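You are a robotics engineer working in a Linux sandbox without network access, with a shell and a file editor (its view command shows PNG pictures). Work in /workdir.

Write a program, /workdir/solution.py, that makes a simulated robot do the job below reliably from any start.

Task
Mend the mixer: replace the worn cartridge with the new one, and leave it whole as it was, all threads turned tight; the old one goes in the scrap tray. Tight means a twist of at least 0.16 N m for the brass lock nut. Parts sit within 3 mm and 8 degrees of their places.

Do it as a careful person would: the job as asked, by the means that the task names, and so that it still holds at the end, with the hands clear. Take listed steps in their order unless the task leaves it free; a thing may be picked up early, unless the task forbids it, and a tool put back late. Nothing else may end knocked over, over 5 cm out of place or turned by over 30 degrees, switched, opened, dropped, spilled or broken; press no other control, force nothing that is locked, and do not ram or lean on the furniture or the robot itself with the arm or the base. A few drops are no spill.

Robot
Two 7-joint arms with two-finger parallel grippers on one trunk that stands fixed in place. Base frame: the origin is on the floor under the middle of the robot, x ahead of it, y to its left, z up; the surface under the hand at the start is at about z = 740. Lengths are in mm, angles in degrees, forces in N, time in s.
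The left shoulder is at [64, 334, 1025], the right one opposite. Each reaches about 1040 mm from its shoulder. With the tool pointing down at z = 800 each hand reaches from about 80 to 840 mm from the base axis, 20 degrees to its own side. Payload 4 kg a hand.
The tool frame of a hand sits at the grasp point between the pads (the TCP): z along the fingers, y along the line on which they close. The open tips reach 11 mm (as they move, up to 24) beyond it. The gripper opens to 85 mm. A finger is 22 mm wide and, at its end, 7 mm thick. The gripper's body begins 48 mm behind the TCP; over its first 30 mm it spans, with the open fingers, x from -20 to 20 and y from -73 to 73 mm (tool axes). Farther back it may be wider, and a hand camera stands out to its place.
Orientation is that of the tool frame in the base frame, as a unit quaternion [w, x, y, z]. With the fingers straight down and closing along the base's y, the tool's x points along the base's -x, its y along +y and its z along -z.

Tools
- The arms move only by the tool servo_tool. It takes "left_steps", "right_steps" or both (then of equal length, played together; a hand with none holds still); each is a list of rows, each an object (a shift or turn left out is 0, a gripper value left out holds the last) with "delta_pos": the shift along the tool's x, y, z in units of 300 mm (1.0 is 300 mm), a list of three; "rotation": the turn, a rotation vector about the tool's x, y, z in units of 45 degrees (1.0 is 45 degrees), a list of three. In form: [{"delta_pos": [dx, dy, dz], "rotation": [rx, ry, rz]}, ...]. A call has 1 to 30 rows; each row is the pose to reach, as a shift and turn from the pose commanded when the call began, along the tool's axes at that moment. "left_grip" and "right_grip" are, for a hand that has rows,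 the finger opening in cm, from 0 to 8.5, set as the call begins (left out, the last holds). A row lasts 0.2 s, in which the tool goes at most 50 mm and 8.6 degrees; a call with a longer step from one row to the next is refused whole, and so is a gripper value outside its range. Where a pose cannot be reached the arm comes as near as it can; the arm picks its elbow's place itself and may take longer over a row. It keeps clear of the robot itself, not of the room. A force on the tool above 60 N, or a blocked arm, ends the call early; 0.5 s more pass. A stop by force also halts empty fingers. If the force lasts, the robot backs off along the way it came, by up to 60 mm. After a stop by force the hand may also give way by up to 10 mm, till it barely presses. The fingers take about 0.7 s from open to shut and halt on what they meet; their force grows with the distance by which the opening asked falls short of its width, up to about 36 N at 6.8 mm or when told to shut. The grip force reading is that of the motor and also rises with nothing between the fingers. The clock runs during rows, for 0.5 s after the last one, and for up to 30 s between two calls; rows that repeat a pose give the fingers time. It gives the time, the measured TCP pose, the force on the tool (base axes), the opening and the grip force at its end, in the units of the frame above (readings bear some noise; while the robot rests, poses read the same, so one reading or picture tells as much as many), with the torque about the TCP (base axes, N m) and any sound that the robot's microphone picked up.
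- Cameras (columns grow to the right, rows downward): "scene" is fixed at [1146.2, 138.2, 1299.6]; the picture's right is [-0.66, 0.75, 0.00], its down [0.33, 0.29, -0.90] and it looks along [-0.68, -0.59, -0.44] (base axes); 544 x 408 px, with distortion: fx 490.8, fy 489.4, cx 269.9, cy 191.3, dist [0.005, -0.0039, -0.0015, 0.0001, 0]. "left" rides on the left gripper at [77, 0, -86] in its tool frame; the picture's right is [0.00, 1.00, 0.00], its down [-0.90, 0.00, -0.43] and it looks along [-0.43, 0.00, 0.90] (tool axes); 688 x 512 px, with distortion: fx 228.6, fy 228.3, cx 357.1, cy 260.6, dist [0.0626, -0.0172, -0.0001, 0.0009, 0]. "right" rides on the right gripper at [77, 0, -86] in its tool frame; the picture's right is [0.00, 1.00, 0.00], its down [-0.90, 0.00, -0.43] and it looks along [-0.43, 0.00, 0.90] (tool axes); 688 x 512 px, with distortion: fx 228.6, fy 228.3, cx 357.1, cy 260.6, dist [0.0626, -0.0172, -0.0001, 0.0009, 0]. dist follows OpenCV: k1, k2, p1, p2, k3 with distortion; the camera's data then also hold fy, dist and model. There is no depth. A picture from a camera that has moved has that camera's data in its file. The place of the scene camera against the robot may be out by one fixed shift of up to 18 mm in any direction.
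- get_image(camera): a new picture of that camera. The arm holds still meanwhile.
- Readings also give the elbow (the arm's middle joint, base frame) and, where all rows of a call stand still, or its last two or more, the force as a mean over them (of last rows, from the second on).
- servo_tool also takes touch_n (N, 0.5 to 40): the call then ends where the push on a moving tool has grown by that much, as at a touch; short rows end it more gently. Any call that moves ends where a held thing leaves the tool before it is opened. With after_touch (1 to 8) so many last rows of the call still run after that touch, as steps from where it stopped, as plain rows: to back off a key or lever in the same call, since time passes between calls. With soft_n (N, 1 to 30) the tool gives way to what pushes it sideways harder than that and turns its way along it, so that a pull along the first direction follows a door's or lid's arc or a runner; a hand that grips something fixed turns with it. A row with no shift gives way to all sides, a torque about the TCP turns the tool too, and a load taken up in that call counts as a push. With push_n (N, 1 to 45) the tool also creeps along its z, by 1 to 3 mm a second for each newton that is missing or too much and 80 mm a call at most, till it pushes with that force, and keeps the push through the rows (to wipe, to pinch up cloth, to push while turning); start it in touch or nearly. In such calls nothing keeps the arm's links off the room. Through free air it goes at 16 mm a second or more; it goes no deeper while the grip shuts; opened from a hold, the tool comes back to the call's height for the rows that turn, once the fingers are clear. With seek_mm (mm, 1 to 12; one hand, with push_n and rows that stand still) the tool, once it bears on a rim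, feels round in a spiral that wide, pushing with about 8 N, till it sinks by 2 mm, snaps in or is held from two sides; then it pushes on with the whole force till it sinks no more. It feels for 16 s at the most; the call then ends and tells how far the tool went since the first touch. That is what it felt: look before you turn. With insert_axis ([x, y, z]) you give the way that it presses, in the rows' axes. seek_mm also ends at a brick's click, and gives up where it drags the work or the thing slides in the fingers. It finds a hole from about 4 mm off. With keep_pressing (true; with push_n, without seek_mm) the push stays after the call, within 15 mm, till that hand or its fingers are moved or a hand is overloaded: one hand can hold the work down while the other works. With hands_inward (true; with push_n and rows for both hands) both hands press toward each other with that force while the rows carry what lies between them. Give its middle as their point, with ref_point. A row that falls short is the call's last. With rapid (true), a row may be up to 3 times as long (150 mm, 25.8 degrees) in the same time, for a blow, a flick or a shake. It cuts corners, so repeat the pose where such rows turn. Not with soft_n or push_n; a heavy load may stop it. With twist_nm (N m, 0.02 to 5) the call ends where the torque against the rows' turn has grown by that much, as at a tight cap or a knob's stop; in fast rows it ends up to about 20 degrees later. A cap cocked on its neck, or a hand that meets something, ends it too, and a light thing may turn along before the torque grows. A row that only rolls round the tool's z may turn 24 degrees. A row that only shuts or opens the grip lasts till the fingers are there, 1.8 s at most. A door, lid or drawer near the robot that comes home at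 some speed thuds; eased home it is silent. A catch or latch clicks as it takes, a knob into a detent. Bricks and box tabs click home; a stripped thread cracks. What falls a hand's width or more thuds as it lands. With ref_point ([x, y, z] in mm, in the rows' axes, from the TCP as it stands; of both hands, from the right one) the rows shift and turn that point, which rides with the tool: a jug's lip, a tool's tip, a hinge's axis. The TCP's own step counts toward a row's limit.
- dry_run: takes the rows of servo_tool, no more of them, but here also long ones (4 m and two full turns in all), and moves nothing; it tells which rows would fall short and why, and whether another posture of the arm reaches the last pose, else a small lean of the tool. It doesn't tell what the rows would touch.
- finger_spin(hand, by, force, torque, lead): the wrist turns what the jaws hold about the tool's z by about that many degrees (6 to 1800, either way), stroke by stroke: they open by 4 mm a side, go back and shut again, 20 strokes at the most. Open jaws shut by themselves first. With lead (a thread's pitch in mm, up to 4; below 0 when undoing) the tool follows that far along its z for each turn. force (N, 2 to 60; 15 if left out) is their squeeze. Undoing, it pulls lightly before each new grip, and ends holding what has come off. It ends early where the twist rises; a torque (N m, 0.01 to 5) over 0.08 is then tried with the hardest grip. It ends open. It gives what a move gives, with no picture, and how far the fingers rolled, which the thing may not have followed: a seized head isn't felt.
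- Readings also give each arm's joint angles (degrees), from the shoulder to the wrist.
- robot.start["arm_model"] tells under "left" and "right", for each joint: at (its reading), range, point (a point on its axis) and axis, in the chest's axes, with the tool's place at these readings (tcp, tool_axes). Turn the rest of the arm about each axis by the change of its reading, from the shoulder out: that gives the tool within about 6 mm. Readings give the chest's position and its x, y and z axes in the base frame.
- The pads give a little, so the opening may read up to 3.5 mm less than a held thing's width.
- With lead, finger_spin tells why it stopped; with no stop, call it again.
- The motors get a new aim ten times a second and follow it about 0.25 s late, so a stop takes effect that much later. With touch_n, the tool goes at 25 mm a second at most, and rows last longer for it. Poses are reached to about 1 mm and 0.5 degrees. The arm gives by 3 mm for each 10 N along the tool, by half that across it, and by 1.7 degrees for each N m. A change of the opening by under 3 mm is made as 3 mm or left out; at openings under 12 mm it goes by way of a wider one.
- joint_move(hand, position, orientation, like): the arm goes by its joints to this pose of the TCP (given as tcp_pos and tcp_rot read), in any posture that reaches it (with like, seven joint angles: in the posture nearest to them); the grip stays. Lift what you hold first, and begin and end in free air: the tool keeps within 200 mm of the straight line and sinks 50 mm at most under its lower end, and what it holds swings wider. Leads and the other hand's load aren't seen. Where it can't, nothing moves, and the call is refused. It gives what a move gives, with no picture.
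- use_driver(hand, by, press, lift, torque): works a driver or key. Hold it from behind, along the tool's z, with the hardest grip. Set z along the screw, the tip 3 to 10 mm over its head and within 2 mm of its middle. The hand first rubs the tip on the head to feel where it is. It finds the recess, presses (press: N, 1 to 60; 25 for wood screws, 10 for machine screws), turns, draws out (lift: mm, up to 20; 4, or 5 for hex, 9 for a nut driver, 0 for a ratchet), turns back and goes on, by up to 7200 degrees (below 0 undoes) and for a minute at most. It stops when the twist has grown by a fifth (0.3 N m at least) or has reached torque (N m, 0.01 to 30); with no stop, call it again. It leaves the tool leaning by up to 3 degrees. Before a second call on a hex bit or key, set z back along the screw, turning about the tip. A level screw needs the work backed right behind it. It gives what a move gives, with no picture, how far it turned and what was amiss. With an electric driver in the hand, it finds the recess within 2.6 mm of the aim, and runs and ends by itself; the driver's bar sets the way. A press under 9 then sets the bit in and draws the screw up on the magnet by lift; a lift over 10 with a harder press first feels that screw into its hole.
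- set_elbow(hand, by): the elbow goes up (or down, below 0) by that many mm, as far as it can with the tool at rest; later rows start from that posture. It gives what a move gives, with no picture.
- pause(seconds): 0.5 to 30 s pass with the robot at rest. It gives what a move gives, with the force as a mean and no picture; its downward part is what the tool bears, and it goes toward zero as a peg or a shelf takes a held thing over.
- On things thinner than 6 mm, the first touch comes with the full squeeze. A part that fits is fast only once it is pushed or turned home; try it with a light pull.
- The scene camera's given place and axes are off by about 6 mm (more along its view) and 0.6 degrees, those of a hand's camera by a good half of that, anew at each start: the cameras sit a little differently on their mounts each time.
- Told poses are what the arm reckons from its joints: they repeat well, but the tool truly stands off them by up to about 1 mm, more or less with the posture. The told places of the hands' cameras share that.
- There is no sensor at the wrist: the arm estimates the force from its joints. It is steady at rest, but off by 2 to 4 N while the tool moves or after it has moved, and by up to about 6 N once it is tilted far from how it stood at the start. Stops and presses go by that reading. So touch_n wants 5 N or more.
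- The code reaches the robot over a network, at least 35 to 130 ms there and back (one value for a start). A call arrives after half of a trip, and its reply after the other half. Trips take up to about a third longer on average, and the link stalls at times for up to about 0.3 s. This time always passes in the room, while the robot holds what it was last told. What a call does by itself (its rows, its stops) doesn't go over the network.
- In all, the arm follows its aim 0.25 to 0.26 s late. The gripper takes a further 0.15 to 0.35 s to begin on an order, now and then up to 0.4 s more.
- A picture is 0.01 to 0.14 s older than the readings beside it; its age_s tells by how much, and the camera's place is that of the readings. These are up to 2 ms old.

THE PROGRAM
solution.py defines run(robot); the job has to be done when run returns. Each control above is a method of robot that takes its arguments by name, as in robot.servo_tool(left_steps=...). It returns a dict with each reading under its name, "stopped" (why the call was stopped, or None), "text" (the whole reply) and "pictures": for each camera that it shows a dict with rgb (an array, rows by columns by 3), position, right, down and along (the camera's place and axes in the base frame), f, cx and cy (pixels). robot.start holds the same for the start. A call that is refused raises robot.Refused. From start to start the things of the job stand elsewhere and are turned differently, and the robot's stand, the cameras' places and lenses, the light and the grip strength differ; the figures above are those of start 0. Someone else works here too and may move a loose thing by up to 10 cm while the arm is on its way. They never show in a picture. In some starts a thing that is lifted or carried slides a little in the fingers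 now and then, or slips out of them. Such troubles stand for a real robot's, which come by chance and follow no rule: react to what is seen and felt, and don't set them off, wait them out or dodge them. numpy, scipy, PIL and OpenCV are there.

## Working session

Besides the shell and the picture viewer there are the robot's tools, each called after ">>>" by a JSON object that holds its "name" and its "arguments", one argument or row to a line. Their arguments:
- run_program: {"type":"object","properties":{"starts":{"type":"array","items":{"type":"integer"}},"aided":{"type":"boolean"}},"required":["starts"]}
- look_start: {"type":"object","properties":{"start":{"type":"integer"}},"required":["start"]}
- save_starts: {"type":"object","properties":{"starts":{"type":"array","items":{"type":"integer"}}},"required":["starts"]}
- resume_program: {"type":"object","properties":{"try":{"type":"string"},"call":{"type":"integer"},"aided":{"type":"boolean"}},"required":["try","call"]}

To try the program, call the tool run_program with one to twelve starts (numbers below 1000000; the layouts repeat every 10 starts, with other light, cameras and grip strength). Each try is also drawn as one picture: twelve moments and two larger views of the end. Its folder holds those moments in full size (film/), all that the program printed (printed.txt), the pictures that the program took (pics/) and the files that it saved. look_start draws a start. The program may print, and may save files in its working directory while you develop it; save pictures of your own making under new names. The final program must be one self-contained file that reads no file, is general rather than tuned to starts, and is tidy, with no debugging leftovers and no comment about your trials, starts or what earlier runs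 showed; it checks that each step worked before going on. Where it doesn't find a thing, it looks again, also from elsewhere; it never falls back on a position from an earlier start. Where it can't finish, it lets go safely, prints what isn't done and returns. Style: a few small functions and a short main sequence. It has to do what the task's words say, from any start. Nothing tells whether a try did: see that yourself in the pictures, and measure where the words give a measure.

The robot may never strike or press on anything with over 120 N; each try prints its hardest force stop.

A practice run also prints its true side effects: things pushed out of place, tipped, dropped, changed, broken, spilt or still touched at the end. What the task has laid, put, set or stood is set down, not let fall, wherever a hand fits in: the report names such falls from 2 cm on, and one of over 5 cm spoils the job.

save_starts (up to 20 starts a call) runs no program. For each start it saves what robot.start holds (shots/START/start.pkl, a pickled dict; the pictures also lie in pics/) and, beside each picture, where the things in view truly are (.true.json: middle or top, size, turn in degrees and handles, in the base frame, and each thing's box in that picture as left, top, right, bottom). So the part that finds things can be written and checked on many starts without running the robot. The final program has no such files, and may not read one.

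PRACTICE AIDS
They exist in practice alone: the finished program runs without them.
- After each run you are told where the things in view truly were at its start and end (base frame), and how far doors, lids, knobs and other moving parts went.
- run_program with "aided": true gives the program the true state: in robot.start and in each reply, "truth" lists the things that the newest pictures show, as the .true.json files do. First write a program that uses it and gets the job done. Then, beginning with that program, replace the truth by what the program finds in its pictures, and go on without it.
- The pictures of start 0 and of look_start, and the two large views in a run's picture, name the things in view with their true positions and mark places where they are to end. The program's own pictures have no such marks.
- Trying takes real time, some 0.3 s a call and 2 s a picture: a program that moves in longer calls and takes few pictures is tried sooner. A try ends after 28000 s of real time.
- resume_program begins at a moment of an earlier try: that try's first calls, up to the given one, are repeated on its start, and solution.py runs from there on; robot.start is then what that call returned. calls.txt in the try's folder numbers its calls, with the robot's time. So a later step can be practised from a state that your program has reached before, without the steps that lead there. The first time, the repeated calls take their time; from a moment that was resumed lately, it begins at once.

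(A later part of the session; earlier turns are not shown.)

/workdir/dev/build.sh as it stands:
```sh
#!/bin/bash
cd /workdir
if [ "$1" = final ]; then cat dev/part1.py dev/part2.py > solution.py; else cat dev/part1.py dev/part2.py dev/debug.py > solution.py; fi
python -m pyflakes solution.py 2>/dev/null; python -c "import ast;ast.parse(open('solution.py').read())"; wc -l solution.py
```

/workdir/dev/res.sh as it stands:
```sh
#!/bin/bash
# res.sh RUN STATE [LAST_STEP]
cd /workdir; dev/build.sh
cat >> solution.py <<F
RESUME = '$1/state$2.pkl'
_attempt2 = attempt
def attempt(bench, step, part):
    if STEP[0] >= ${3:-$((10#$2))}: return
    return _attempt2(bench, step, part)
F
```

```bash
cd /workdir; dev/res.sh 068_start132 03 4
```

```text
1233 solution.py
```

>>> {"name": "resume_program", "arguments": {
  "try": "064_start132",
  "call": 48,
  "aided": true
}}

```text
start 132: the program ran to its end; ended at 176 s after 31 calls; force stops 0; side effects: mixer shroud is still touched; picture: runs/070_start132/film.png
truly, at the start (base frame, mm): new cartridge middle [397.0, -87.0, 796.0], turned -63.0 degrees; tap lever middle [521.0, 218.0, 913.0], turned -90.0 degrees; chrome shroud middle [521.0, 180.0, 877.0], turned -90.0 degrees; scrap tray top [496.0, -120.0, 755.0], turned 90.0 degrees; mixer tap body middle [521.0, 217.0, 809.0], turned -90.0 degrees; scrap tray middle [496.0, -120.0, 763.0], turned -90.0 degrees; blue work board middle [476.0, 210.0, 745.0], turned -90.0 degrees
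truly, at the end (base frame, mm): new cartridge middle [397.0, -87.0, 796.0], turned -63.0 degrees; tap lever middle [401.0, 298.0, 763.0], turned -90.0 degrees; brass lock nut middle [521.0, 180.0, 875.0], turned -90.0 degrees; chrome shroud middle [540.0, -17.0, 795.0], turned -91.0 degrees; scrap tray top [496.0, -120.0, 755.0], turned 90.0 degrees; scrap tray middle [496.0, -120.0, 763.0], turned -90.0 degrees; mixer tap body middle [521.0, 217.0, 809.0], turned -90.0 degrees; blue work board middle [476.0, 210.0, 745.0], turned -90.0 degrees; mixer leaflet middle [760.0, 119.0, 873.0], turned -85.0 degrees; red tea towel middle [716.0, -380.0, 765.0], its own corners [[860.0, -396.0, 741.0], [713.0, -317.0, 743.0], [619.0, -460.0, 741.0], [732.0, -452.0, 741.0]], 21% lying open
```

```bash
cd /workdir; r=$(ls -d runs/* | tail -1); echo $r; grep -v "search\|  fit\|\. fit" $r/printed.txt | cut -c1-150 | head -70; dev/res.sh 068_start23 03 4
```

```text
runs/070_start132
        TRUE new cartridge [397.0, -87.0, 796.0] yaw -63.0 tilt 0 [751.0, 842.0]
        TRUE tap lever [401.0, 298.0, 763.0] yaw -90.0 tilt 0 [751.0, 776.0]
        TRUE brass lock nut [521.0, 180.0, 875.0] yaw -90.0 tilt 0 [854.0, 896.0]
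        TRUE chrome shroud [520.0, 153.0, 910.0] yaw -90.0 tilt 53 [873.0, 946.0]
        TRUE worn cartridge [521.0, 179.0, 873.0] yaw -90.0 tilt 0 [827.0, 918.0]
        TRUE mixer tap body [521.0, 217.0, 809.0] yaw -90.0 tilt 0 [751.0, 867.0]
        TRUE blue work board [476.0, 210.0, 745.0] yaw -90.0 tilt 0 [740.0, 751.0]
        TRUE mixer leaflet [760.0, 119.0, 873.0] yaw -85.0 tilt 0 [740.0, 1005.0]
        TRUE scrap tray [496.0, -120.0, 763.0] yaw -90.0 tilt 0 [751.0, 776.0]
=== [0] step 3 after call 0: take_off shroud
[112.2] travel<view_tap l [520.3 180.8 977.5] yaw 90.8 F [-0.8  0.1  2.1] T 0.07 open 73.5 J [ 10  28 -12  84   6  69  66] {'left_grip': 7.3}  
        TRUE chrome shroud [520.0, 153.0, 910.0] yaw -90.0 tilt 53 [873.0, 946.0]
[112.2] look v001_view_tap_lift_off
      . on_tap shroud True 0.81 
      . true_up tap [520.3 174.1 750.7  90.5] offset [-6.  0.] 
[115.4] lift_off<take l [520.  174.3 957.9] yaw 90.6 F [-1.7 -1.1  2.2] T 0.08 open 73.5 J [ 11  29 -12  86   6  66  66]   
[119.0] lift_off<take l [520.  174.  892.7] yaw 90.6 F [-0.4 -0.2  0.3] T 0.15 open 73.5 J [ 11  33 -11  92   7  56  64] {'touch_n': 10}  
[120.9] grasp<lift_off l [520.  174.  892.8] yaw 90.6 F [-0.5  0.1  0.6] T 0.15 open 52.7 J [ 11  33 -11  91   7  56  64] {'left_grip': 0.0}  
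[123.5] lift_off<take l [520.2 174.2 978.1] yaw 90.6 F [-1.  -1.6 -1. ] T 0.03 open 52.7 J [ 11  28 -12  83   6  70  66]   
      . free_spot shroud [390.3 154.1 750.7  90.5] 
[125.1] travel<set_down l [520.3 104.1 977.2] yaw 90.8 F [-0.5 -0.5  0.2] T 0.07 open 52.7 J [ 18  32 -13  77   7  72  58]   
[126.5] travel<set_down l [420.6 103.6 977.5] yaw 90.8 F [ 0.1 -0.5  0. ] T 0.19 open 52.7 J [ 21  21 -15  95   6  65  52]   
[127.7] travel<set_down l [390.1 154.2 977.3] yaw 90.5 F [-2.  -0.5  0.3] T 0.10 open 52.7 J [ 16  14 -15 104   4  62  57]   
[129.5] travel<set_down l [390.4 154.1 820.8] yaw 90.3 F [-1.   0.5  0.4] T 0.15 open 52.7 J [ 20  29 -10 118   9  33  53]   
[132.4] feel<new l [390.1 153.9 778.6] yaw 90.3 F [-1.7 -1.7  1.3] T 0.14 open 52.7 J [ 22  35  -8 120  11  26  51] {'touch_n': 6.5}  
      . feel -inf 
      . free_spot shroud [410.3  54.1 750.7  90.5] 
[134.7] rise<travel l [390.1 154.  978.2] yaw 90.3 F [-2.3 -0.4  1.1] T 0.00 open 52.7 J [ 16  14 -15 104   4  62  58]   
[136.1] travel<set_down l [410.4  54.3 977.3] yaw 90.3 F [-2.1 -0.4 -0.1] T 0.15 open 52.7 J [ 26  23 -17  92   7  66  45]   
[137.9] travel<set_down l [410.3  54.1 820.8] yaw 90.8 F [-1.3 -1.2  0.7] T 0.19 open 52.7 J [ 30  36 -12 104  11  41  41]   
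[140.9] feel<new l [410.1  54.7 779. ] yaw 90.8 F [-1.9  0.1  1.2] T 0.15 open 52.7 J [ 31  40 -11 106  12  35  40] {'touch_n': 6.5}  
      . feel -inf 
      . free_spot shroud [540.3   4.1 750.7  90.5] 
[143.1] rise<travel l [410.5  53.8 978.1] yaw 90.8 F [-0.7 -0.1 -0.5] T 0.14 open 52.7 J [ 27  23 -16  91   7  66  45]   
[144.7] travel<set_down l [540.3   3.5 977.2] yaw 90.3 F [-2.2 -1.3  0. ] T 0.04 open 52.7 J [ 28  41 -14  60   9  80  50]   
[146.5] travel<set_down l [540.6   3.9 821. ] yaw 90.3 F [-1.6 -0.9  0.5] T -0.01 open 52.7 J [ 28  50 -12  74  10  58  49]   
[149.5] feel<new l [540.2   4.  778.5] yaw 90.3 F [-1.1 -1.   1.7] T 0.08 open 52.7 J [ 28  53 -11  75  11  53  48] {'touch_n': 6.5}  
      . feel -inf 
Given up: the shroud could not be set down.
Not done: take_off shroud.
Not done: take_off lock nut.
Not done: take_off thrust ring.
Not done: take worn cartridge.
Not done: scrap worn cartridge.
Not done: put_on new cartridge.
Not done: put_on thrust ring.
Not done: put_on lock nut.
Not done: put_on shroud.
Not done: put_on lever.
      . free_spot shroud [390.3 154.1 750.7  90.5] 
[151.7] rise<travel l [539.6   3.9 978.1] yaw 90.3 F [-1.2  0.9  0.5] T 0.11 open 52.7 J [ 28  41 -13  60   9  80  50]   
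[154.0] travel<set_down l [390.2 153.9 976.9] yaw 90.7 F [-1.  -1.  -0.4] T -0.03 open 52.7 J [ 15  14 -16 104   4  62  57]   
[155.8] travel<set_down l [390.  154.3 819.9] yaw 90.7 F [-0.3 -1.   1.5] T 0.09 open 52.7 J [ 19  30 -12 118  11  33  50]   
[158.8] feel<new l [390.2 154.  778.2] yaw 90.7 F [-1.6 -1.7  0.4] T 0.17 open 52.7 J [ 20  35 -10 120  13  26  49] {'touch_n': 6.5}  
      . feel -inf 
      . free_spot shroud [410.3  54.1 750.7  90.5] 
[161.0] rise<travel l [390.4 153.7 977.9] yaw 90.7 F [-2.5 -0.3  0.9] T 0.02 open 52.7 J [ 16  14 -15 104   4  62  57]   
[162.4] travel<set_down l [410.   53.4 977.4] yaw 90.2 F [-0.6 -0.3 -0.2] T 0.03 open 52.7 J [ 26  23 -17  91   7  66  45]   
[164.1] travel<set_down l [409.8  54.  820.5] yaw 90.2 F [-0.6 -0.1  0.9] T 0.16 open 52.7 J [ 29  36 -14 104  13  41  40]   
[167.1] feel<new l [410.6  55.  778.7] yaw 90.2 F [-0.2 -0.8  1.3] T 0.15 open 52.7 J [ 30  41 -12 106  14  35  39] {'touch_n': 6.5}  
      . feel -inf 
      . free_spot shroud [540.3   4.1 750.7  90.5] 
[169.3] rise<travel l [410.   54.2 978. ] yaw 90.3 F [-1.4 -0.3 -0.1] T 0.14 open 52.7 J [ 26  24 -18  91   8  67  44]   
[170.9] travel<set_down l [540.1   4.1 978.2] yaw 90.8 F [-2.5  0.   0.2] T 0.24 open 52.7 J [ 28  41 -14  60   9  79  49]   
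[172.7] travel<set_down l [541.    4.4 820.8] yaw 90.8 F [-1.4 -2.1  0.8] T 0.14 open 52.7 J [ 27  50 -13  74  12  57  47]   
[175.7] feel<new l [540.3   4.7 778.4] yaw 90.8 F [-0.9  0.   1.4] T 0.19 open 52.7 J [ 28  53 -12  76  12  52  47] {'touch_n': 6.5}  
      . feel -inf 
The hand could not withdraw: the shroud could not be set down.
                                                                                                                                                      
1233 solution.py
```

>>> {"name": "resume_program", "arguments": {
  "try": "068_start23",
  "call": 53,
  "aided": true
}}

```text
start 23: the program ran to its end; ended at 303 s after 79 calls; force stops 0; side effects: none; picture: runs/071_start23/film.png
truly, at the start (base frame, mm): new cartridge middle [576.0, -145.0, 796.0], turned 130.0 degrees; tap lever middle [571.0, 68.0, 913.0], turned -90.0 degrees; chrome shroud middle [571.0, 30.0, 877.0], turned -90.0 degrees; scrap tray top [546.0, -270.0, 755.0], turned 90.0 degrees; mixer tap body middle [571.0, 67.0, 809.0], turned -90.0 degrees; blue work board middle [526.0, 60.0, 745.0], turned -90.0 degrees; scrap tray middle [546.0, -270.0, 763.0], turned -90.0 degrees
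truly, at the end (base frame, mm): new cartridge middle [576.0, -145.0, 796.0], turned 130.0 degrees; thrust ring middle [571.0, 30.0, 887.0], turned -90.0 degrees; tap lever middle [440.0, 67.0, 763.0], turned -89.0 degrees; brass lock nut middle [461.0, -128.0, 772.0], turned -143.0 degrees; chrome shroud middle [441.0, -49.0, 775.0], turned 72.0 degrees; worn cartridge middle [571.0, 30.0, 872.0], turned -90.0 degrees; scrap tray top [546.0, -270.0, 755.0], turned 90.0 degrees; scrap tray middle [546.0, -270.0, 763.0], turned -90.0 degrees
```

```bash
cd /workdir; r=$(ls -d runs/* | tail -1); echo $r; grep "spot\|Trying\|Given\|TRUE chrome\|grasp" $r/printed.txt | cut -c1-150 | head -40
```

```text
runs/071_start23
        TRUE chrome shroud [572.0, -36.0, 787.0] yaw -90.0 tilt 0 [763.0, 811.0]
        TRUE chrome shroud [572.0, -36.0, 787.0] yaw -90.0 tilt 0 [763.0, 811.0]
[114.7] grasp<lift_off r [571.3  31.1 893.1] yaw 90.2 F [-0.1  1.1 -1.6] T 0.11 open 47.5 J [  43   51   20   57  -16   75 -116] {'right_grip': 0.0}  
      . spot shroud-lying [579.1 -38.1 761.1  23.1] 0.87 ERR [ 7.1 -2.1 -1.9] tilt 0.0 (3.7s)
      . spot shroud [571.6 -36.8 761.1 -70.5] 0.88 ERR [-0.4 -0.8 -1.9] tilt 0.0 (1.8s)
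[148.1] grasp<lift r [577.4 -42.8 801.6] yaw 135.0 tilt -33 F [-1.   1.2 -0.2] T 0.03 open 52.8 J [ 15  64   0  53 -29  82 -50] {'right_grip': 0.0}  
      . tipping_spot [ 446.2 -146.9  751.1  -64. ] r 430 tw 270 room 20 (2.3s)
        TRUE chrome shroud [449.0, -154.0, 775.0] yaw 71.0 tilt 0 [751.0, 799.0]
      . spot shroud [ 448.8 -154.3  751.1  -87.2] 0.95 ERR [-0.2 -0.3  0.1] tilt 0.0 (1.6s)
[184.1] grasp<lift r [ 448.8 -154.5  791.6] yaw -90.3 F [-0.6  0.6  1.7] T -0.02 open 52.8 J [ 16  38 -12 109  12  35  54] {'right_grip': 0.0}  
      . free_spot shroud [441.  -49.3 751.1  89.9] 
        TRUE chrome shroud [441.0, -49.0, 775.0] yaw 72.0 tilt 0 [751.0, 799.0]
      . spot shroud [440.7 -49.5 751.1 -89.3] 0.89 ERR [-0.3 -0.5  0.1] tilt 0.0 (1.6s)
[215.3] grasp<lift_off r [571.   31.3 891.8] yaw 90.0 F [ 0.1  0.4 -0.7] T -0.13 open 47.5 J [  45   51   23   57  -18   74 -115] {'right_grip': 0.0} 
[219.3] grasp<turn_nut r [571.5  31.2 892.6] yaw 67.4 F [ 0.3  1.5 -0.7] T -0.12 open 47.5 J [  51   54   41   57  -32   78 -130] {'right_grip': 0.0} 
[233.5] grasp<turn_nut r [571.2  30.7 894. ] yaw 67.6 F [0.  2.  0.4] T -0.09 open 47.5 J [  57   58   58   58  -46   84 -123] {'right_grip': 0.0}  
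[246.8] grasp<turn_nut r [571.5  31.  895.4] yaw 67.6 F [-1.1  0.1  0.4] T -0.06 open 47.3 J [  57   58   58   58  -47   84 -123] {'right_grip': 0.0} 
[260.2] grasp<turn_nut r [571.5  31.2 897.4] yaw 67.6 F [-1.6  2.1 -0.3] T 0.02 open 46.8 J [  57   58   58   57  -46   84 -123] {'right_grip': 0.0}  
[274.4] grasp<turn_nut r [571.2  30.8 899.1] yaw 67.6 F [ 0.3  0.4 -0.5] T -0.17 open 47.3 J [  57   58   58   57  -46   84 -124] {'right_grip': 0.0} 
      . free_spot lock nut [ 460.9 -129.1  751.1   90. ] 
      . spot lock nut [ 461.2 -128.4  751.1  -88.8] 0.99 ERR [ 0.2 -0.4  0.1] tilt 0.0 (1.3s)
```

```bash
cd /workdir; ls; ls dev | head -80; wc -l dev/part1.py dev/part2.py; cat dev/build.sh
```

```text
dev
pics
runs
shots
solution.py
start0
aided.py
aided_lib.py
base.py
build.sh
cal.pkl
data.py
debug.py
drop.py
dropdir.py
e1.py
e10.py
e11.py
e12.py
e13.py
e14.py
e15.py
e16.py
e17.py
e2.py
e3.py
e4.py
e5.py
e6.py
e7.py
e8.py
e9.py
ed.py
far.py
inject.py
mont.py
near.py
pad.py
part1.py
part1_v1.py
part1_v2.py
part1_v3.py
part1_v4.py
part1_v5.py
part1_v6.py
part2.py
part2_v1.py
part2_v2.py
part2_v3.py
part2_v4.py
part2_v5.py
part2_v6.py
path.py
plate.py
res.sh
sample.py
show.sh
solution_final_a.py
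solution_final_b.py
solution_final_c.py
sum.py
t1.py
t10.py
t11.py
t12.py
t13.py
t14.py
t15.py
t16.py
t17.py
t18.py
t2.py
t3.py
t4.py
t5.py
t6.py
t7.py
t8.py
t9.py
turn.py
u1.py
u2.py
u3.py
u4.py
u5.py
vis0.py
  306 dev/part1.py
  833 dev/part2.py
 1139 total
#!/bin/bash
cd /workdir
if [ "$1" = final ]; then cat dev/part1.py dev/part2.py > solution.py; else cat dev/part1.py dev/part2.py dev/debug.py > solution.py; fi
python -m pyflakes solution.py 2>/dev/null; python -c "import ast;ast.parse(open('solution.py').read())"; wc -l solution.py
```

```bash
cd /workdir; cat dev/part2.py
```

```text
# ---------------------------------------------------------------- Moving

def pointing_down(yaw, tilt=0):
    """The orientation of a hand; a tilt leans it about the line on which it closes, and raises its camera."""
    return Rotation.from_euler('ZY', [yaw, 180 + tilt], degrees=True)


def open_hand(part, tilt=0):
    """Cylinders [x, y, bottom, radius] about the TCP that cover a hand, opened for a part."""
    fingers = (part.width / 2 + 12, -TIPS, 11), (part.width / 2 + 22, 0, 14), (53, 25, 22)
    x, y, bottom, radius = np.array([(-77, 0, 60, 32), *[(0, 0, bottom, 45) for bottom in (48, 90, 150, 210)], *[
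        (0, side * y, bottom, radius) for side in (1, -1) for y, bottom, radius in fingers]]).T
    cos, sin = unit(tilt)
    return np.c_[x * cos + bottom * sin, y, bottom * cos - x * sin - radius * abs(sin) / 2, radius]


LEANING_HAND = np.array([(-115, 0, 35, 35), (110, 0, 55, 45), (160, 0, 90, 48), (220, 0, 130, 55)] + [
    cylinder for side in (1, -1)
    for cylinder in ((0, 32 * side, 0, 27), (40 * side, 0, 0, 22), (45, 45 * side, 40, 30), (-35, 45 * side, 55, 30))])


def room(hand, pose, things):
    """The least gap between things and a hand whose TCP is at a pose."""
    places = placed(hand, np.array([pose]))[0]
    return gaps(np.c_[places[:, :2], hand[:, 3]], things)[places[:, 2:] < things[:, 3] + 8].min(initial=20)


class Arm:
    """One arm, with its fingers pointing down."""

    def __init__(self, robot, hand):
        self.robot, self.hand, self.side = robot, hand, 1 if hand == 'left' else -1
        self.shoulder = np.add(robot.start['chest position'], robot.start['arm_model'][hand]['point'][1])
        self.mount, self.view, self.held, self.told = np.zeros(6), None, None, ''
        self.read(robot.start)
        self.settle()

    def read(self, reply):
        self.place = np.array(reply[self.hand + '_tcp_pos'])
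        self.turn = Rotation.from_quat(np.roll(reply[self.hand + '_tcp_rot'], -1))
        self.yaw = heading(self.turn.apply([-1, 0, 0]))
        self.opening, self.wrist = reply[self.hand + '_opening'], reply[self.hand + '_joint angles'][6]
        self.told += reply['text']
        return reply

    def settle(self, share=1.0):
        """Draws the commanded pose, which is only reckoned, toward the measured one."""
        if share == 1:
            self.aim, self.aim_turn = self.place, self.turn
        self.aim = self.aim + share * (self.place - self.aim)
        self.aim_turn = self.aim_turn * Rotation.from_rotvec(share * (self.aim_turn.inv() * self.turn).as_rotvec())
        back = self.aim_turn.apply([-1, 0, 0])
        self.aim_yaw, self.aim_tilt = heading(back), -np.degrees(np.arcsin(back[2]))

    def azimuth(self, xy):
        return heading(xy[:2] - self.shoulder[:2])

    def twist(self, yaw, xy):
        return (yaw - self.azimuth(xy)) % 360

    def allows(self, yaw, xy):
        return TWIST[0] <= self.twist(yaw, xy) <= TWIST[1]

    def span(self, z):
        """How far from its shoulder the arm reaches at a height."""
        return np.sqrt(REACH ** 2 - (z + WRIST - self.shoulder[2]) ** 2)

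    def reaches(self, xy, z):
        return 280 < apart(xy, self.shoulder) <= self.span(z)

    def within(self, xy, z):
        """The nearest place that the arm reaches at a height."""
        return self.shoulder[:2] + unit(self.azimuth(xy)) * min(apart(xy, self.shoulder), self.span(z))

    def servo(self, rows, grip=None, **options):
        """Runs rows and tells why they were stopped, if they were."""
        options[self.hand + '_steps'] = rows
        if grip is not None:
            options[self.hand + '_grip'] = min(grip, 85) / 10
        stopped = self.read(self.robot.servo_tool(**options))['stopped']
        if stopped:
            self.settle()
        if self.held and (abs(self.opening - self.held.width) > 4 or 'left the tool' in (stopped or '')):
            self.settle()
            part, self.held = self.held, None
            raise Mishap(f'the {part.name} is not in the fingers')
        return stopped

    def turn_to(self, yaw, xy):
        """The turn to a yaw, the way round that the wrist allows."""
        short = wrap(yaw - self.aim_yaw)
        swing = wrap(self.azimuth(xy) - self.azimuth(self.aim))
        rough = self.twist(yaw, xy) - (180 - self.side * self.wrist) + swing
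        return short if abs(short) < 3 and abs(swing) < 10 else rough + wrap(short - rough)

    def move(self, xy=None, z=None, yaw=None, grip=None, step=35, touch=None, tilt=0):
        """Goes straight to a pose, by one step in each row; tells whether a touch ended the way."""
        goal = np.r_[self.aim[:2] if xy is None else xy[:2], self.aim[2] if z is None else z]
        yaw = self.aim_yaw if yaw is None else yaw
        for _ in range(8):
            turn, way = self.turn_to(yaw, goal), np.linalg.norm(goal - self.aim)
            angle = np.hypot(turn, tilt - self.aim_tilt)
            if way < 0.5 and angle < 0.5 and grip is None:
                return False
            count = int(np.ceil(max(way / step, angle / 8, 1)))
            path = np.linspace([*self.aim, self.aim_yaw, self.aim_tilt], [*goal, self.aim_yaw + turn, tilt], count + 1)[1:]
            path, back = path[:21 if abs(turn) > 170 else 29], self.aim_turn.inv()
            rows = [{'delta_pos': (back.apply(row[:3] - self.aim) / 300).tolist(),
                     'rotation': ((back * pointing_down(*row[3:])).as_rotvec(degrees=True) / 45).tolist()} for row in path]
            stopped = self.servo(rows + rows[-1:], grip, **({'touch_n': touch} if touch else {}))
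            if stopped and 'left the tool' in stopped:
                continue
            if stopped and touch:
                return True
            missed = np.linalg.norm(self.place - path[-1, :3])
            self.aim, self.aim_turn = path[-1, :3], pointing_down(*path[-1, 3:])
            self.settle(1 if stopped or missed > 2.5 else 0.3)
            if stopped or missed > 20:
                break
            if len(path) == count and missed < 6:
                return False
        raise Mishap(f'the {self.hand} hand did not get where it was sent')

    def roll(self, angle, rise=0.0, **options):
        """Turns the hand about its own axis; tells whether that was stopped."""
        shares = np.linspace(0, 1, int(abs(angle) / 24) + 2)[1:]
        stopped = self.servo([{'delta_pos': [0, 0, -rise * share / 300], 'rotation': [0, 0, -angle * share / 45]}
                              for share in shares], **options)
        if not stopped:
            self.aim, self.aim_yaw = self.aim + [0, 0, rise], self.aim_yaw + angle
            self.aim_turn = self.aim_turn * Rotation.from_euler('z', -angle, degrees=True)
        return bool(stopped)

    def feel(self, z, tilt=0):
        """Goes down until it touches, and again if that is far too early; tells how far above a height it was."""
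        before = np.inf
        while self.move(z=z - 12, step=4, touch=6.5, tilt=tilt):
            if not z + 18 < self.place[2] < before - 5:
                return self.place[2] - z
            before = self.place[2]
        return -np.inf

    def insert(self, z):
        """Lowers the held part to a height, feeling for the way in if it meets a rim; tells whether it got there."""
        if self.feel(z) > 3.5:
            self.servo([{}] * 5, push_n=10, seek_mm=5)
            self.settle()
        return -6 < self.place[2] - z <= 3.5

    def press(self, force):
        self.servo([{}] * 10, push_n=force)
        self.servo([{'delta_pos': [0, 0, -45 / 300]}] * 2)
        self.settle()

    def grasp(self, part):
        self.held = part
        self.servo([{}], grip=0)

    def release(self, opening):
        self.held = None
        self.servo([{}], grip=opening)

    def look(self):
        self.view = View(self.robot.get_image(camera=self.hand)['pictures'][self.hand], self.mount)
        return self.view

    def rest(self, by_joints=False):
        """Goes out of the other arm's way; by its joints, it also takes a posture far from their ends."""
        place, yaw = self.shoulder + [280, 120 * self.side, 85], 100 * self.side
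        if not by_joints:
            return self.move(place, place[2], yaw, grip=85)
        posture = [-self.side * self.azimuth(place), 0, 0, 95, 0, 85, self.side * (180 - self.twist(yaw, place))]
        with suppress(self.robot.Refused):
            self.read(self.robot.joint_move(hand=self.hand, position=place.tolist(), like=posture,
                                            orientation=np.roll(pointing_down(yaw).as_quat(), 1).tolist()))
        self.settle()

    def can_lean(self, pose, *tilts):
        """Whether the wrist stays in easy reach while the hand leans at a pose."""
        return all(330 < apart(pose[:2] + WRIST * np.sin(np.radians(tilt)) * unit(pose[3]), self.shoulder) < REACH - 20
                   for tilt in tilts)


# ---------------------------------------------------------------- The work place

class Bench:
    """Knows where the tap, the board and the loose things are, and takes the hands to them."""

    def __init__(self, robot):
        self.robot, self.arms = robot, [Arm(robot, 'left'), Arm(robot, 'right')]
        self.arm = self.main = self.arms[0]
        self.floor, self.board = BOARD, None
        self.places, self.forms = {}, {}           # where each loose thing is, and how it stands or lies
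        self.tap, self.offset = None, np.zeros(2)  # the offset leads from the foot plate's middle to the axis
        self.retries = 0                           # of the present step; each looks at things from other sides
        self.thread = THREAD                       # how far the lock nut is screwed on
        self.lever_set = self.held_turn = 0        # the lever's yaw against the tap; a held part's against the hand

    def other(self, arm):
        return self.arms[arm is self.arms[0]]

    def nearer(self, xy):
        return min(self.arms, key=lambda arm: apart(xy, arm.shoulder))

    def switch(self, arm):
        if arm is not self.arm:
            self.rise()
            self.arm.rest()
        self.arm = arm

    def rise(self):
        z = max(self.floor + TRAVEL, self.arm.aim[2])
        self.arm.move(self.arm.within(self.arm.aim, z), z)

    def detour(self, xy):
        """The places by which a held part leaves or reaches the tap: along the board, not toward the table's edge."""
        leaving, arriving = (apart(end, self.tap) < 15 for end in (self.arm.aim, xy))
        if not self.arm.held or leaving == arriving:
            return []
        axes = np.array([unit(self.tap[3]), unit(self.tap[3] + 90)])
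        along, across = axes @ ((xy if leaving else self.arm.aim)[:2] - self.tap[:2])
        places = self.tap[:2] + np.array([(-70, 0), (-70, np.copysign(100, across))][:1 + (along > -70)]) @ axes
        return places if leaving else places[::-1]

    def travel(self, xy, z, yaw, grip=None):
        """Takes the hand to a pose, over the top of everything unless it is nearly there."""
        arm, high = self.arm, max(z, self.floor + TRAVEL)
        if apart(xy, arm.aim) > 15 or abs(wrap(yaw - arm.aim_yaw)) > 20:
            self.rise()
            for place in self.detour(xy):
                arm.move(arm.within(place, high), high, yaw if apart(xy, self.tap) < 15 else None)
            arm.move(arm.within(xy, high), high, yaw, grip)
            grip = None
        arm.move(arm.within(xy, z), z, yaw, grip)

    def survey(self):
        """Finds the tap, the board, the tray and the new cartridge, and chooses the arm that works on the tap."""
        for arm in self.arms:
            arm.rest(by_joints=True)
        views = [View(picture) for picture in self.robot.start['pictures'].values()]
        for x, y in [(450, 250), (450, -250), (550, 0), (400, 550), (400, -550), (None, None)]:
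            self.tap, score = max((view.search(PLATE, [550, 0, self.floor], 650) for view in views), key=lambda a: a[1])
            if score > 0.7 and self.overlook():
                break
            if x is None:
                raise Stuck('the tap was not found')
            self.switch(self.arms[y < 0])
            self.arm.move(np.array([x, y]), self.floor + 330, 180)
            views = [self.arm.look()]
        for thing in (TRAY, NEW):
            if thing.name not in self.places:
                self.locate(thing, self.arm)
        self.main = min(self.arms, key=lambda arm: (
            not arm.reaches(self.tap, self.floor + TRAVEL - 10),
            sum(not arm.reaches(pose, self.floor + 136) for pose in self.places.values()), apart(self.tap, arm.shoulder)))

    def overlook(self):
        """Looks at the whole board from high over the supposed tap; tells whether the tap is there."""
        self.switch(self.nearer(self.tap))
        yaw = min(self.tap[3] + 90, self.tap[3] - 90, key=lambda a: abs(self.arm.twist(a, self.tap) - 180))
        for ahead in (60, 20):
            self.travel(self.tap[:2] + ahead * unit(yaw), self.floor + 290, yaw)
            view = self.arm.look()
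            lever, score = view.search(LEVER, self.tap[:3] + [0, 0, LEVER.seat], 100)
            plate, plate_score = view.search(PLATE, [*lever[:2], self.floor], 8)
            if min(score, plate_score) > 0.7:
                self.tap = np.r_[lever[:2], self.floor, aligned(plate[3], lever[3])]
                self.board = view.blue_patch(self.tap)
                for thing in (TRAY, NEW):
                    self.spot(view, thing, self.tap, 520)
                return True
        return False

    def ground(self, points):
        """The height of what lies under points: the board, the tap's foot plate or the tray's bottom."""
        tray = self.places.get(TRAY.name)
        in_tray = tray is not None and inside(points, (tray, (105, 105), tray[3])) > 0
        return self.floor + PLATE.height * (inside(points, (self.tap, (190, 130), self.tap[3])) > 0) + 4 * in_tray

    def stance(self):
        """The yaw at which the hand works on the tap."""
        return self.tap[3] + (0 if self.main.allows(self.tap[3], self.tap) else 180)

    def calibrate(self):
        """Feels the tap's height, and finds how the camera sits on its mount from views of the lever's dot."""
        self.switch(self.main)
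        arm = self.main
        self.travel(self.tap, self.floor + TRAVEL, self.stance())
        arm.move(self.see_lever(), grip=0)
        error = arm.feel(self.floor + LEVER.seat + LEVER.height + TIPS)
        if not np.isfinite(error):
            raise Stuck('the top of the tap was not felt')
        self.floor += error
        for pose in (self.tap, *self.places.values()):
            pose[2] = self.floor
        arm.move(z=self.floor + TRAVEL - 20)
        views, dots, inward = [], [], arm.azimuth(self.tap) + 180 + (0, 20, -20)[self.retries % 3]
        for twist, side, shift in ((70, 0, 0), (250, 0, 0), (250, 70, 50), (160, -70, 50), (70, 70, 50)):
            arm.move(self.tap[:2] + shift * unit(inward + side), self.floor + TRAVEL - 20, inward + 180 + twist, grip=85)
< truncated lines 302-490 >
...  elif score > self.forms[thing.name].needs:
                return True
            else:
                turns.pop(0)
        shunned.append(guess)
        return False

    def locate(self, thing, arm):
        """Finds a thing on the board and makes sure of it from close by; ends with a hand over it."""
        centre, size, yaw = self.board
        stations = [centre + share * max(size) * unit(yaw + 90 * (size[1] > size[0])) for share in (0, -0.3, 0.3)]
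        for turn in (90, 0, 180):
            shunned = []
            for station in stations:
                if thing.name in self.places and self.inspect(thing, arm, shunned):
                    return self.places[thing.name]
                if not self.arm.held and not self.arm.reaches(station, self.floor + TRAVEL):
                    self.switch(self.nearer(station))
                yaw = self.tap[3] + (turn if self.arm.allows(self.tap[3] + turn, station) else 90)
                self.travel(station, self.floor + TRAVEL + 20, yaw)
                self.spot(self.arm.look(), thing, station, 450, shunned)
        raise Stuck(f'the {thing.name} was not found on the board within reach')

    def pick(self, part, arm):
        """Picks a part off the board; where need be, it is first set aside, rolled clear or stood up."""
        top = 0
        for _ in range(12):
            pose, form = self.locate(part, arm), self.forms[part.name]
            if form.rolls and part.height < part.width:  # the ends of a short part look alike
                pose[3] = aligned(pose[3], top)
            if self.arm.aim_tilt > 3 or self.lean_away(form, pose):
                self.set_aside(form, pose)
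            elif not (form.rolls and self.roll_clear(form, pose)):
                yaw = self.clear_yaw(form, pose)
                self.travel(pose, self.arm.aim[2] if abs(wrap(yaw - self.arm.aim_yaw)) < 20 else self.floor + TRAVEL, yaw)
                self.lift(form, pose)
                if not form.fallen:
                    return
                top = self.tip_over(backward=abs(self.held_turn) > 90)
        raise Stuck(f'the {part.name} could not be stood up')

    def lift(self, part, pose, tilt=0):
        """Grips the part that the hand is over, and raises it a little."""
        arm, over = self.arm, pose[:2] + tilt / 4 * unit(self.arm.aim_yaw)
        if any(arm.move(over, pose[2] + height, step=5, touch=10, tilt=tilt) for height in (part.height + 45, part.hold)):
            if arm.place[2] > pose[2] + part.hold + PLATE.height + 3:
                raise Mishap(f'the fingers met something on their way to the {part.name}')
            arm.move(z=arm.place[2] + 2, tilt=tilt)  # a fingertip stands on the foot plate
        arm.grasp(part)
        arm.move(z=arm.aim[2] + 30, step=10, tilt=tilt)
        self.held_turn = wrap(pose[3] - arm.yaw)
        del self.places[part.name]

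    def set_aside(self, part, pose):
        """Carries the part that the hand leans over to where an upright hand can take it."""
        arm, tilt, high = self.arm, self.arm.aim_tilt, self.floor + TRAVEL + 40
        self.lift(part, pose, tilt)
        arm.move(z=self.floor + TRAVEL, step=20, tilt=tilt)
        arm.move(arm.within(arm.aim, high), high)
        pose = self.tipping_spot()
        self.travel(pose, high, pose[3])
        arm.move(pose, self.floor + part.hold + 60, tilt=tilt)
        if abs(arm.feel(self.floor + part.hold, tilt)) > 18:
            raise Mishap(f'the {part.name} could not be set down')
        self.places[part.name] = pose
        arm.release(part.width + 20)
        arm.move(z=self.floor + TRAVEL, tilt=tilt)

    def way_out(self, part, pose):
        """The direction across a lying part in which it has to be rolled to make room for the fingers, or none."""
        for other in PARTS:
            known = self.places.get(other.name, pose)
            if 0 < apart(known, pose) < 130 and not self.spot(self.arm.view, other, known, 60):
                self.places[other.name] = known
        across = unit(pose[3] + 90)

        def worth(shift):
            place = pose + [*shift * across, 0, 0]
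            clearance = self.clearance(part, place, self.clear_yaw(part, place))
            return min(clearance, inside(place, self.board) - 20, 0) - abs(shift) / 10
        return np.sign(max(range(-60, 61, 20), key=worth)) * across

    def roll_clear(self, part, pose):
        """Rolls a lying part a little under the fingertips, if it has to be; tells whether it was."""
        arm, way, top = self.arm, self.way_out(part, pose), pose[2] + part.height + TIPS
        if not way.any():
            return False
        yaw = max((yaw for yaw in (pose[3] + 90, pose[3] - 90) if arm.allows(yaw, pose)),
                  key=lambda yaw: room(open_hand(part), [*pose[:2], top, yaw], self.obstacles(but=part)))
        self.travel(pose[:2] - 8 * way, self.floor + TRAVEL, yaw, grip=0)
        touched = abs(arm.feel(top)) < 8
        if touched:
            arm.move(z=arm.place[2] - 2)
            arm.move(pose[:2] + 28 * way, step=4)
            self.places[part.name] = pose + [*18 * way, 0, 0]
        arm.move(z=self.floor + TRAVEL)
        arm.release(part.width + 22)
        return touched

    def tip_over(self, backward):
        """Raises the held part's end away from the camera, or the other; tells where its underside then faces."""
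        arm, form, pose = self.arm, self.arm.held, self.tipping_spot()
        first, last = LEANS[::-1] if backward else LEANS
        self.travel(pose, self.floor + form.hold + 30, pose[3] - aligned(self.held_turn, 0) * bool(form.marks))
        arm.feel(self.floor + form.hold)
        self.places[form.name] = pose
        arm.release(form.width + 10)
        arm.move(z=self.floor + form.hold, yaw=pose[3], tilt=first)
        arm.grasp(form)
        if form is UPTURNED_LEVER:
            self.swing_over(pose, first, last)
        else:
            arm.move(z=self.floor + 70, tilt=first)
            arm.move(tilt=last)
        arm.feel(self.floor + 27, last)
        arm.release(form.width + 20)
        arm.move(z=self.floor + 140, tilt=last)
        return pose[3] + 180 * backward

    def swing_over(self, pose, first, last):
        """Stands the held lever on its handle's tip and lays it over that; its hub turns between the pads."""
        arm, toward_tip, tilt = self.arm, np.sign(first) * unit(pose[3]), last - 12 * np.sign(first)
        arm.move(z=self.floor + 125, tilt=first)
        arm.move(pose[:2] + 70 * toward_tip, tilt=tilt)
        arm.feel(self.floor + 100, tilt)
        for along, height in ((40, 90), (10, 62), (0, 34)):
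            arm.move(pose[:2] + along * toward_tip, self.floor + height, step=5, tilt=last)

    def set_down(self, pose, yaw):
        """Stands the held part at a pose, and lets go only once it is borne; tells whether it was."""
        arm, part = self.arm, self.arm.held
        self.travel(pose, pose[2] + part.hold + 30, yaw)
        if abs(arm.feel(pose[2] + part.hold)) > 18:
            return False
        self.places[part.name], self.forms[part.name] = pose, part
        arm.release(part.width + 20)
        arm.move(z=pose[2] + part.height + 45, step=25)
        return True

    def park(self, shared=False):
        """Sets the held part down on a free spot of the board."""
        part, shunned = self.arm.held, []
        for _ in range(3):
            pose = self.free_spot(part, self.tap[3], shared, shunned)
            yaw = self.tap[3] - self.held_turn if part is LEVER else self.clear_yaw(part, pose)
            if self.set_down(pose, yaw):
                return self.locate(part, self.arm)
            shunned.append(pose)
        raise Stuck(f'the {part.name} could not be set down')

    def use(self, arm):
        """Changes to an arm; a held part is passed on by way of the board."""
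        part = self.arm.held
        if part and arm is not self.arm:
            self.park(shared=True)
            self.pick(part, arm)
        self.switch(arm)


# ---------------------------------------------------------------- The steps of the job

def turn_nut(bench, angle):
    """Turns the lock nut by one stroke, with a new grip; tells whether a rising twist stopped that."""
    arm = bench.arm
    arm.release(NUT.width + 10)
    arm.move(bench.tap)
    arm.roll(TWIST[angle < 0] - arm.twist(arm.aim_yaw, arm.aim))
    arm.grasp(NUT)
    bench.thread = max(bench.thread - angle, 0)
    return arm.roll(angle, PITCH * angle / 360, twist_nm=0.5)


def unscrew(bench):
    """Undoes the lock nut until it follows a light pull."""
    arm = bench.arm
    for _ in range(12):
        if bench.thread > 0:
            turn_nut(bench, min(bench.thread + 60, STROKE))
        elif arm.move(z=arm.aim[2] + 10, step=2, touch=8):
            turn_nut(bench, -100)  # a nut that has caught on its thread's start only turns inward
        else:
            return
    arm.release(NUT.width + 20)
    raise Stuck('the lock nut does not come off')


def screw_home(bench):
    """Runs the lock nut down in long strokes, then tightens it by feel."""
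    arm = bench.arm
    while bench.thread < THREAD - STROKE:
        if turn_nut(bench, -STROKE):
            unscrew(bench)
            raise Mishap('the lock nut did not take its thread')
    arm.held, bench.thread = None, THREAD
    for _ in range(4):
        reply = arm.read(bench.robot.finger_spin(hand=arm.hand, by=900, lead=PITCH, force=20, torque=TIGHT))
        arm.settle()
        if 'torque asked' in (reply['stopped'] or '') and reply.get('fingers rolled', 0) < 20:
            return
    raise Stuck('the lock nut does not get tight')


def press_shroud(bench):
    """Presses on the shroud's top with the fingertips until it snaps in."""
    arm, top = bench.arm, bench.floor + SHROUD.seat + SHROUD.height + TIPS
    for force in (32, 38, 44):
        if 'snap' in arm.told:
            return
        arm.move(bench.tap, top + 30, step=20)
        arm.move(grip=28)
        arm.move(z=top + 8)
        if abs(arm.feel(top)) > 5:
            raise Mishap('the shroud is not felt in its place')
        arm.press(force)
    if 'snap' not in arm.told:
        raise Stuck('the shroud does not snap in')


def lift_off(bench, part):
    """Takes a part off the tap; tells whether it was there."""
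    bench.switch(bench.main)
    arm, view = bench.arm, bench.view_tap(part.width + 20)
    if part is SHROUD and bench.on_tap(view, part):
        bench.true_up(view.fit(part.edges, np.r_[bench.tap[:2], bench.floor + part.seat, arm.yaw], [1.5, 1.5, 0, 0]))
    try:
        pose = bench.see_lever() if part is LEVER else bench.tap
        bench.held_turn = pose[3] - arm.yaw
        arm.move(pose, bench.floor + TRAVEL - 20)
        if not arm.move(z=bench.seat(part) + part.hold, step=5, touch=10):
            arm.grasp(part)
    except Mishap:
        arm.release(part.width + 20)
        return False
    if not arm.held:
        raise Mishap(f'the fingers met something on their way to the {part.name}')
    if part is NUT:
        unscrew(bench)
    arm.move(pose, bench.floor + TRAVEL, step=10)
    return True


def take(bench, part):
    """Gets a part into a hand, from the tap or from the board."""
    if bench.arm.held and bench.arm.held is not part:
        bench.park()
    if not bench.arm.held and (part.name in bench.places or not lift_off(bench, part)):
        bench.pick(part, bench.main)


def take_off(bench, part):
    """Moves a part from the tap to a free spot of the board."""
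    take(bench, part)
    bench.park()


def scrap(bench, part):
    """Stands a part in the scrap tray."""
    take(bench, part)
    for _ in range(3):
        pose = bench.locate(TRAY, bench.arm) + [0, 0, 4, 0]
        if bench.set_down(pose, bench.arm.aim_yaw):
            break
    if bench.arm.held or apart(bench.locate(part, bench.arm), pose) > 30:
        raise Mishap(f'the {part.name} is not in the tray')


def put_on(bench, part):
    """Puts a part in its place on the tap and makes it fast."""
    if part.name not in bench.places:  # it has slipped, and may lie askew
        take_off(bench, part)
    take(bench, part)
    bench.use(bench.main)
    arm, view = bench.arm, bench.view_tap()
    guess = np.r_[arm.place - [0, 0, part.hold + 2], arm.yaw + (bench.held_turn if part is LEVER else 0)]
    held = view.fit(part.edges, guess, [0, 0, 4, 2 * (part is LEVER)])
    seat = bench.seat(part) + arm.place[2] - held[2]
    arm.move(bench.tap, yaw=arm.yaw + (wrap(bench.tap[3] + bench.lever_set - held[3]) if part is LEVER else 0))
    arm.told = ''
    if not arm.insert(seat):
        if part is NUT:
            unscrew(bench)
        bench.park()
        raise Mishap(f'the {part.name} did not go to its seat')
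    if part is NUT:
        screw_home(bench)
    else:
        arm.release(part.width + 20)
    if part is SHROUD:
        press_shroud(bench)
    arm.move(z=bench.floor + TRAVEL, step=25)
    if not bench.on_tap(bench.view_tap(85), part):
        raise Mishap(f'the {part.name} is not seen to sit as it should')


def prepare(bench, _):
    """Finds and measures the tap, and notes how its lever is turned."""
    bench.survey()
    bench.calibrate()
    bench.view_tap()
    lever = bench.see_lever()
    bench.true_up(lever)
    bench.lever_set = lever[3] - bench.tap[3]


def attempt(bench, step, part):
    """Does a step, again after each mishap."""
    for bench.retries in range(RETRIES + 1):
        try:
            return step(bench, part)
        except Mishap as mishap:
            if bench.retries == RETRIES:
                raise
            print(f'Trying again: {mishap}.')
            if not bench.arm.held:
                bench.arm.release(max(bench.arm.opening, part.width + 20))
            with suppress(Mishap):
                bench.arm.move(z=min(bench.arm.aim[2] + 60, bench.floor + TRAVEL), step=10, tilt=bench.arm.aim_tilt)


def withdraw(bench):
    """Sets down what is still held and takes the hand away."""
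    if bench.arm.held:
        bench.park()
    bench.switch(bench.other(bench.arm))


def run(robot):
    bench, undone = Bench(robot), []
    steps = [(prepare, PLATE), *[(take_off, part) for part in (LEVER, SHROUD, NUT, RING)], (take, WORN), (scrap, WORN),
             *[(put_on, part) for part in (NEW, RING, NUT, SHROUD, LEVER)]]
    while steps:
        step, part = steps.pop(0)
        try:
            attempt(bench, step, part)
        except (Stuck, robot.Refused) as reason:
            print(f'Given up: {reason}.')
            undone.append((step, part))
            if step is not scrap:  # the mixer can be put together wherever the old cartridge lies
                break
    print(*[f'Not done: {step.__name__} {part.name}.' for step, part in undone + steps] or ['The mixer is mended.'], sep='\n')
    try:
        withdraw(bench)
    except (Stuck, robot.Refused) as reason:
        print(f'The hand could not withdraw: {reason}.')
```

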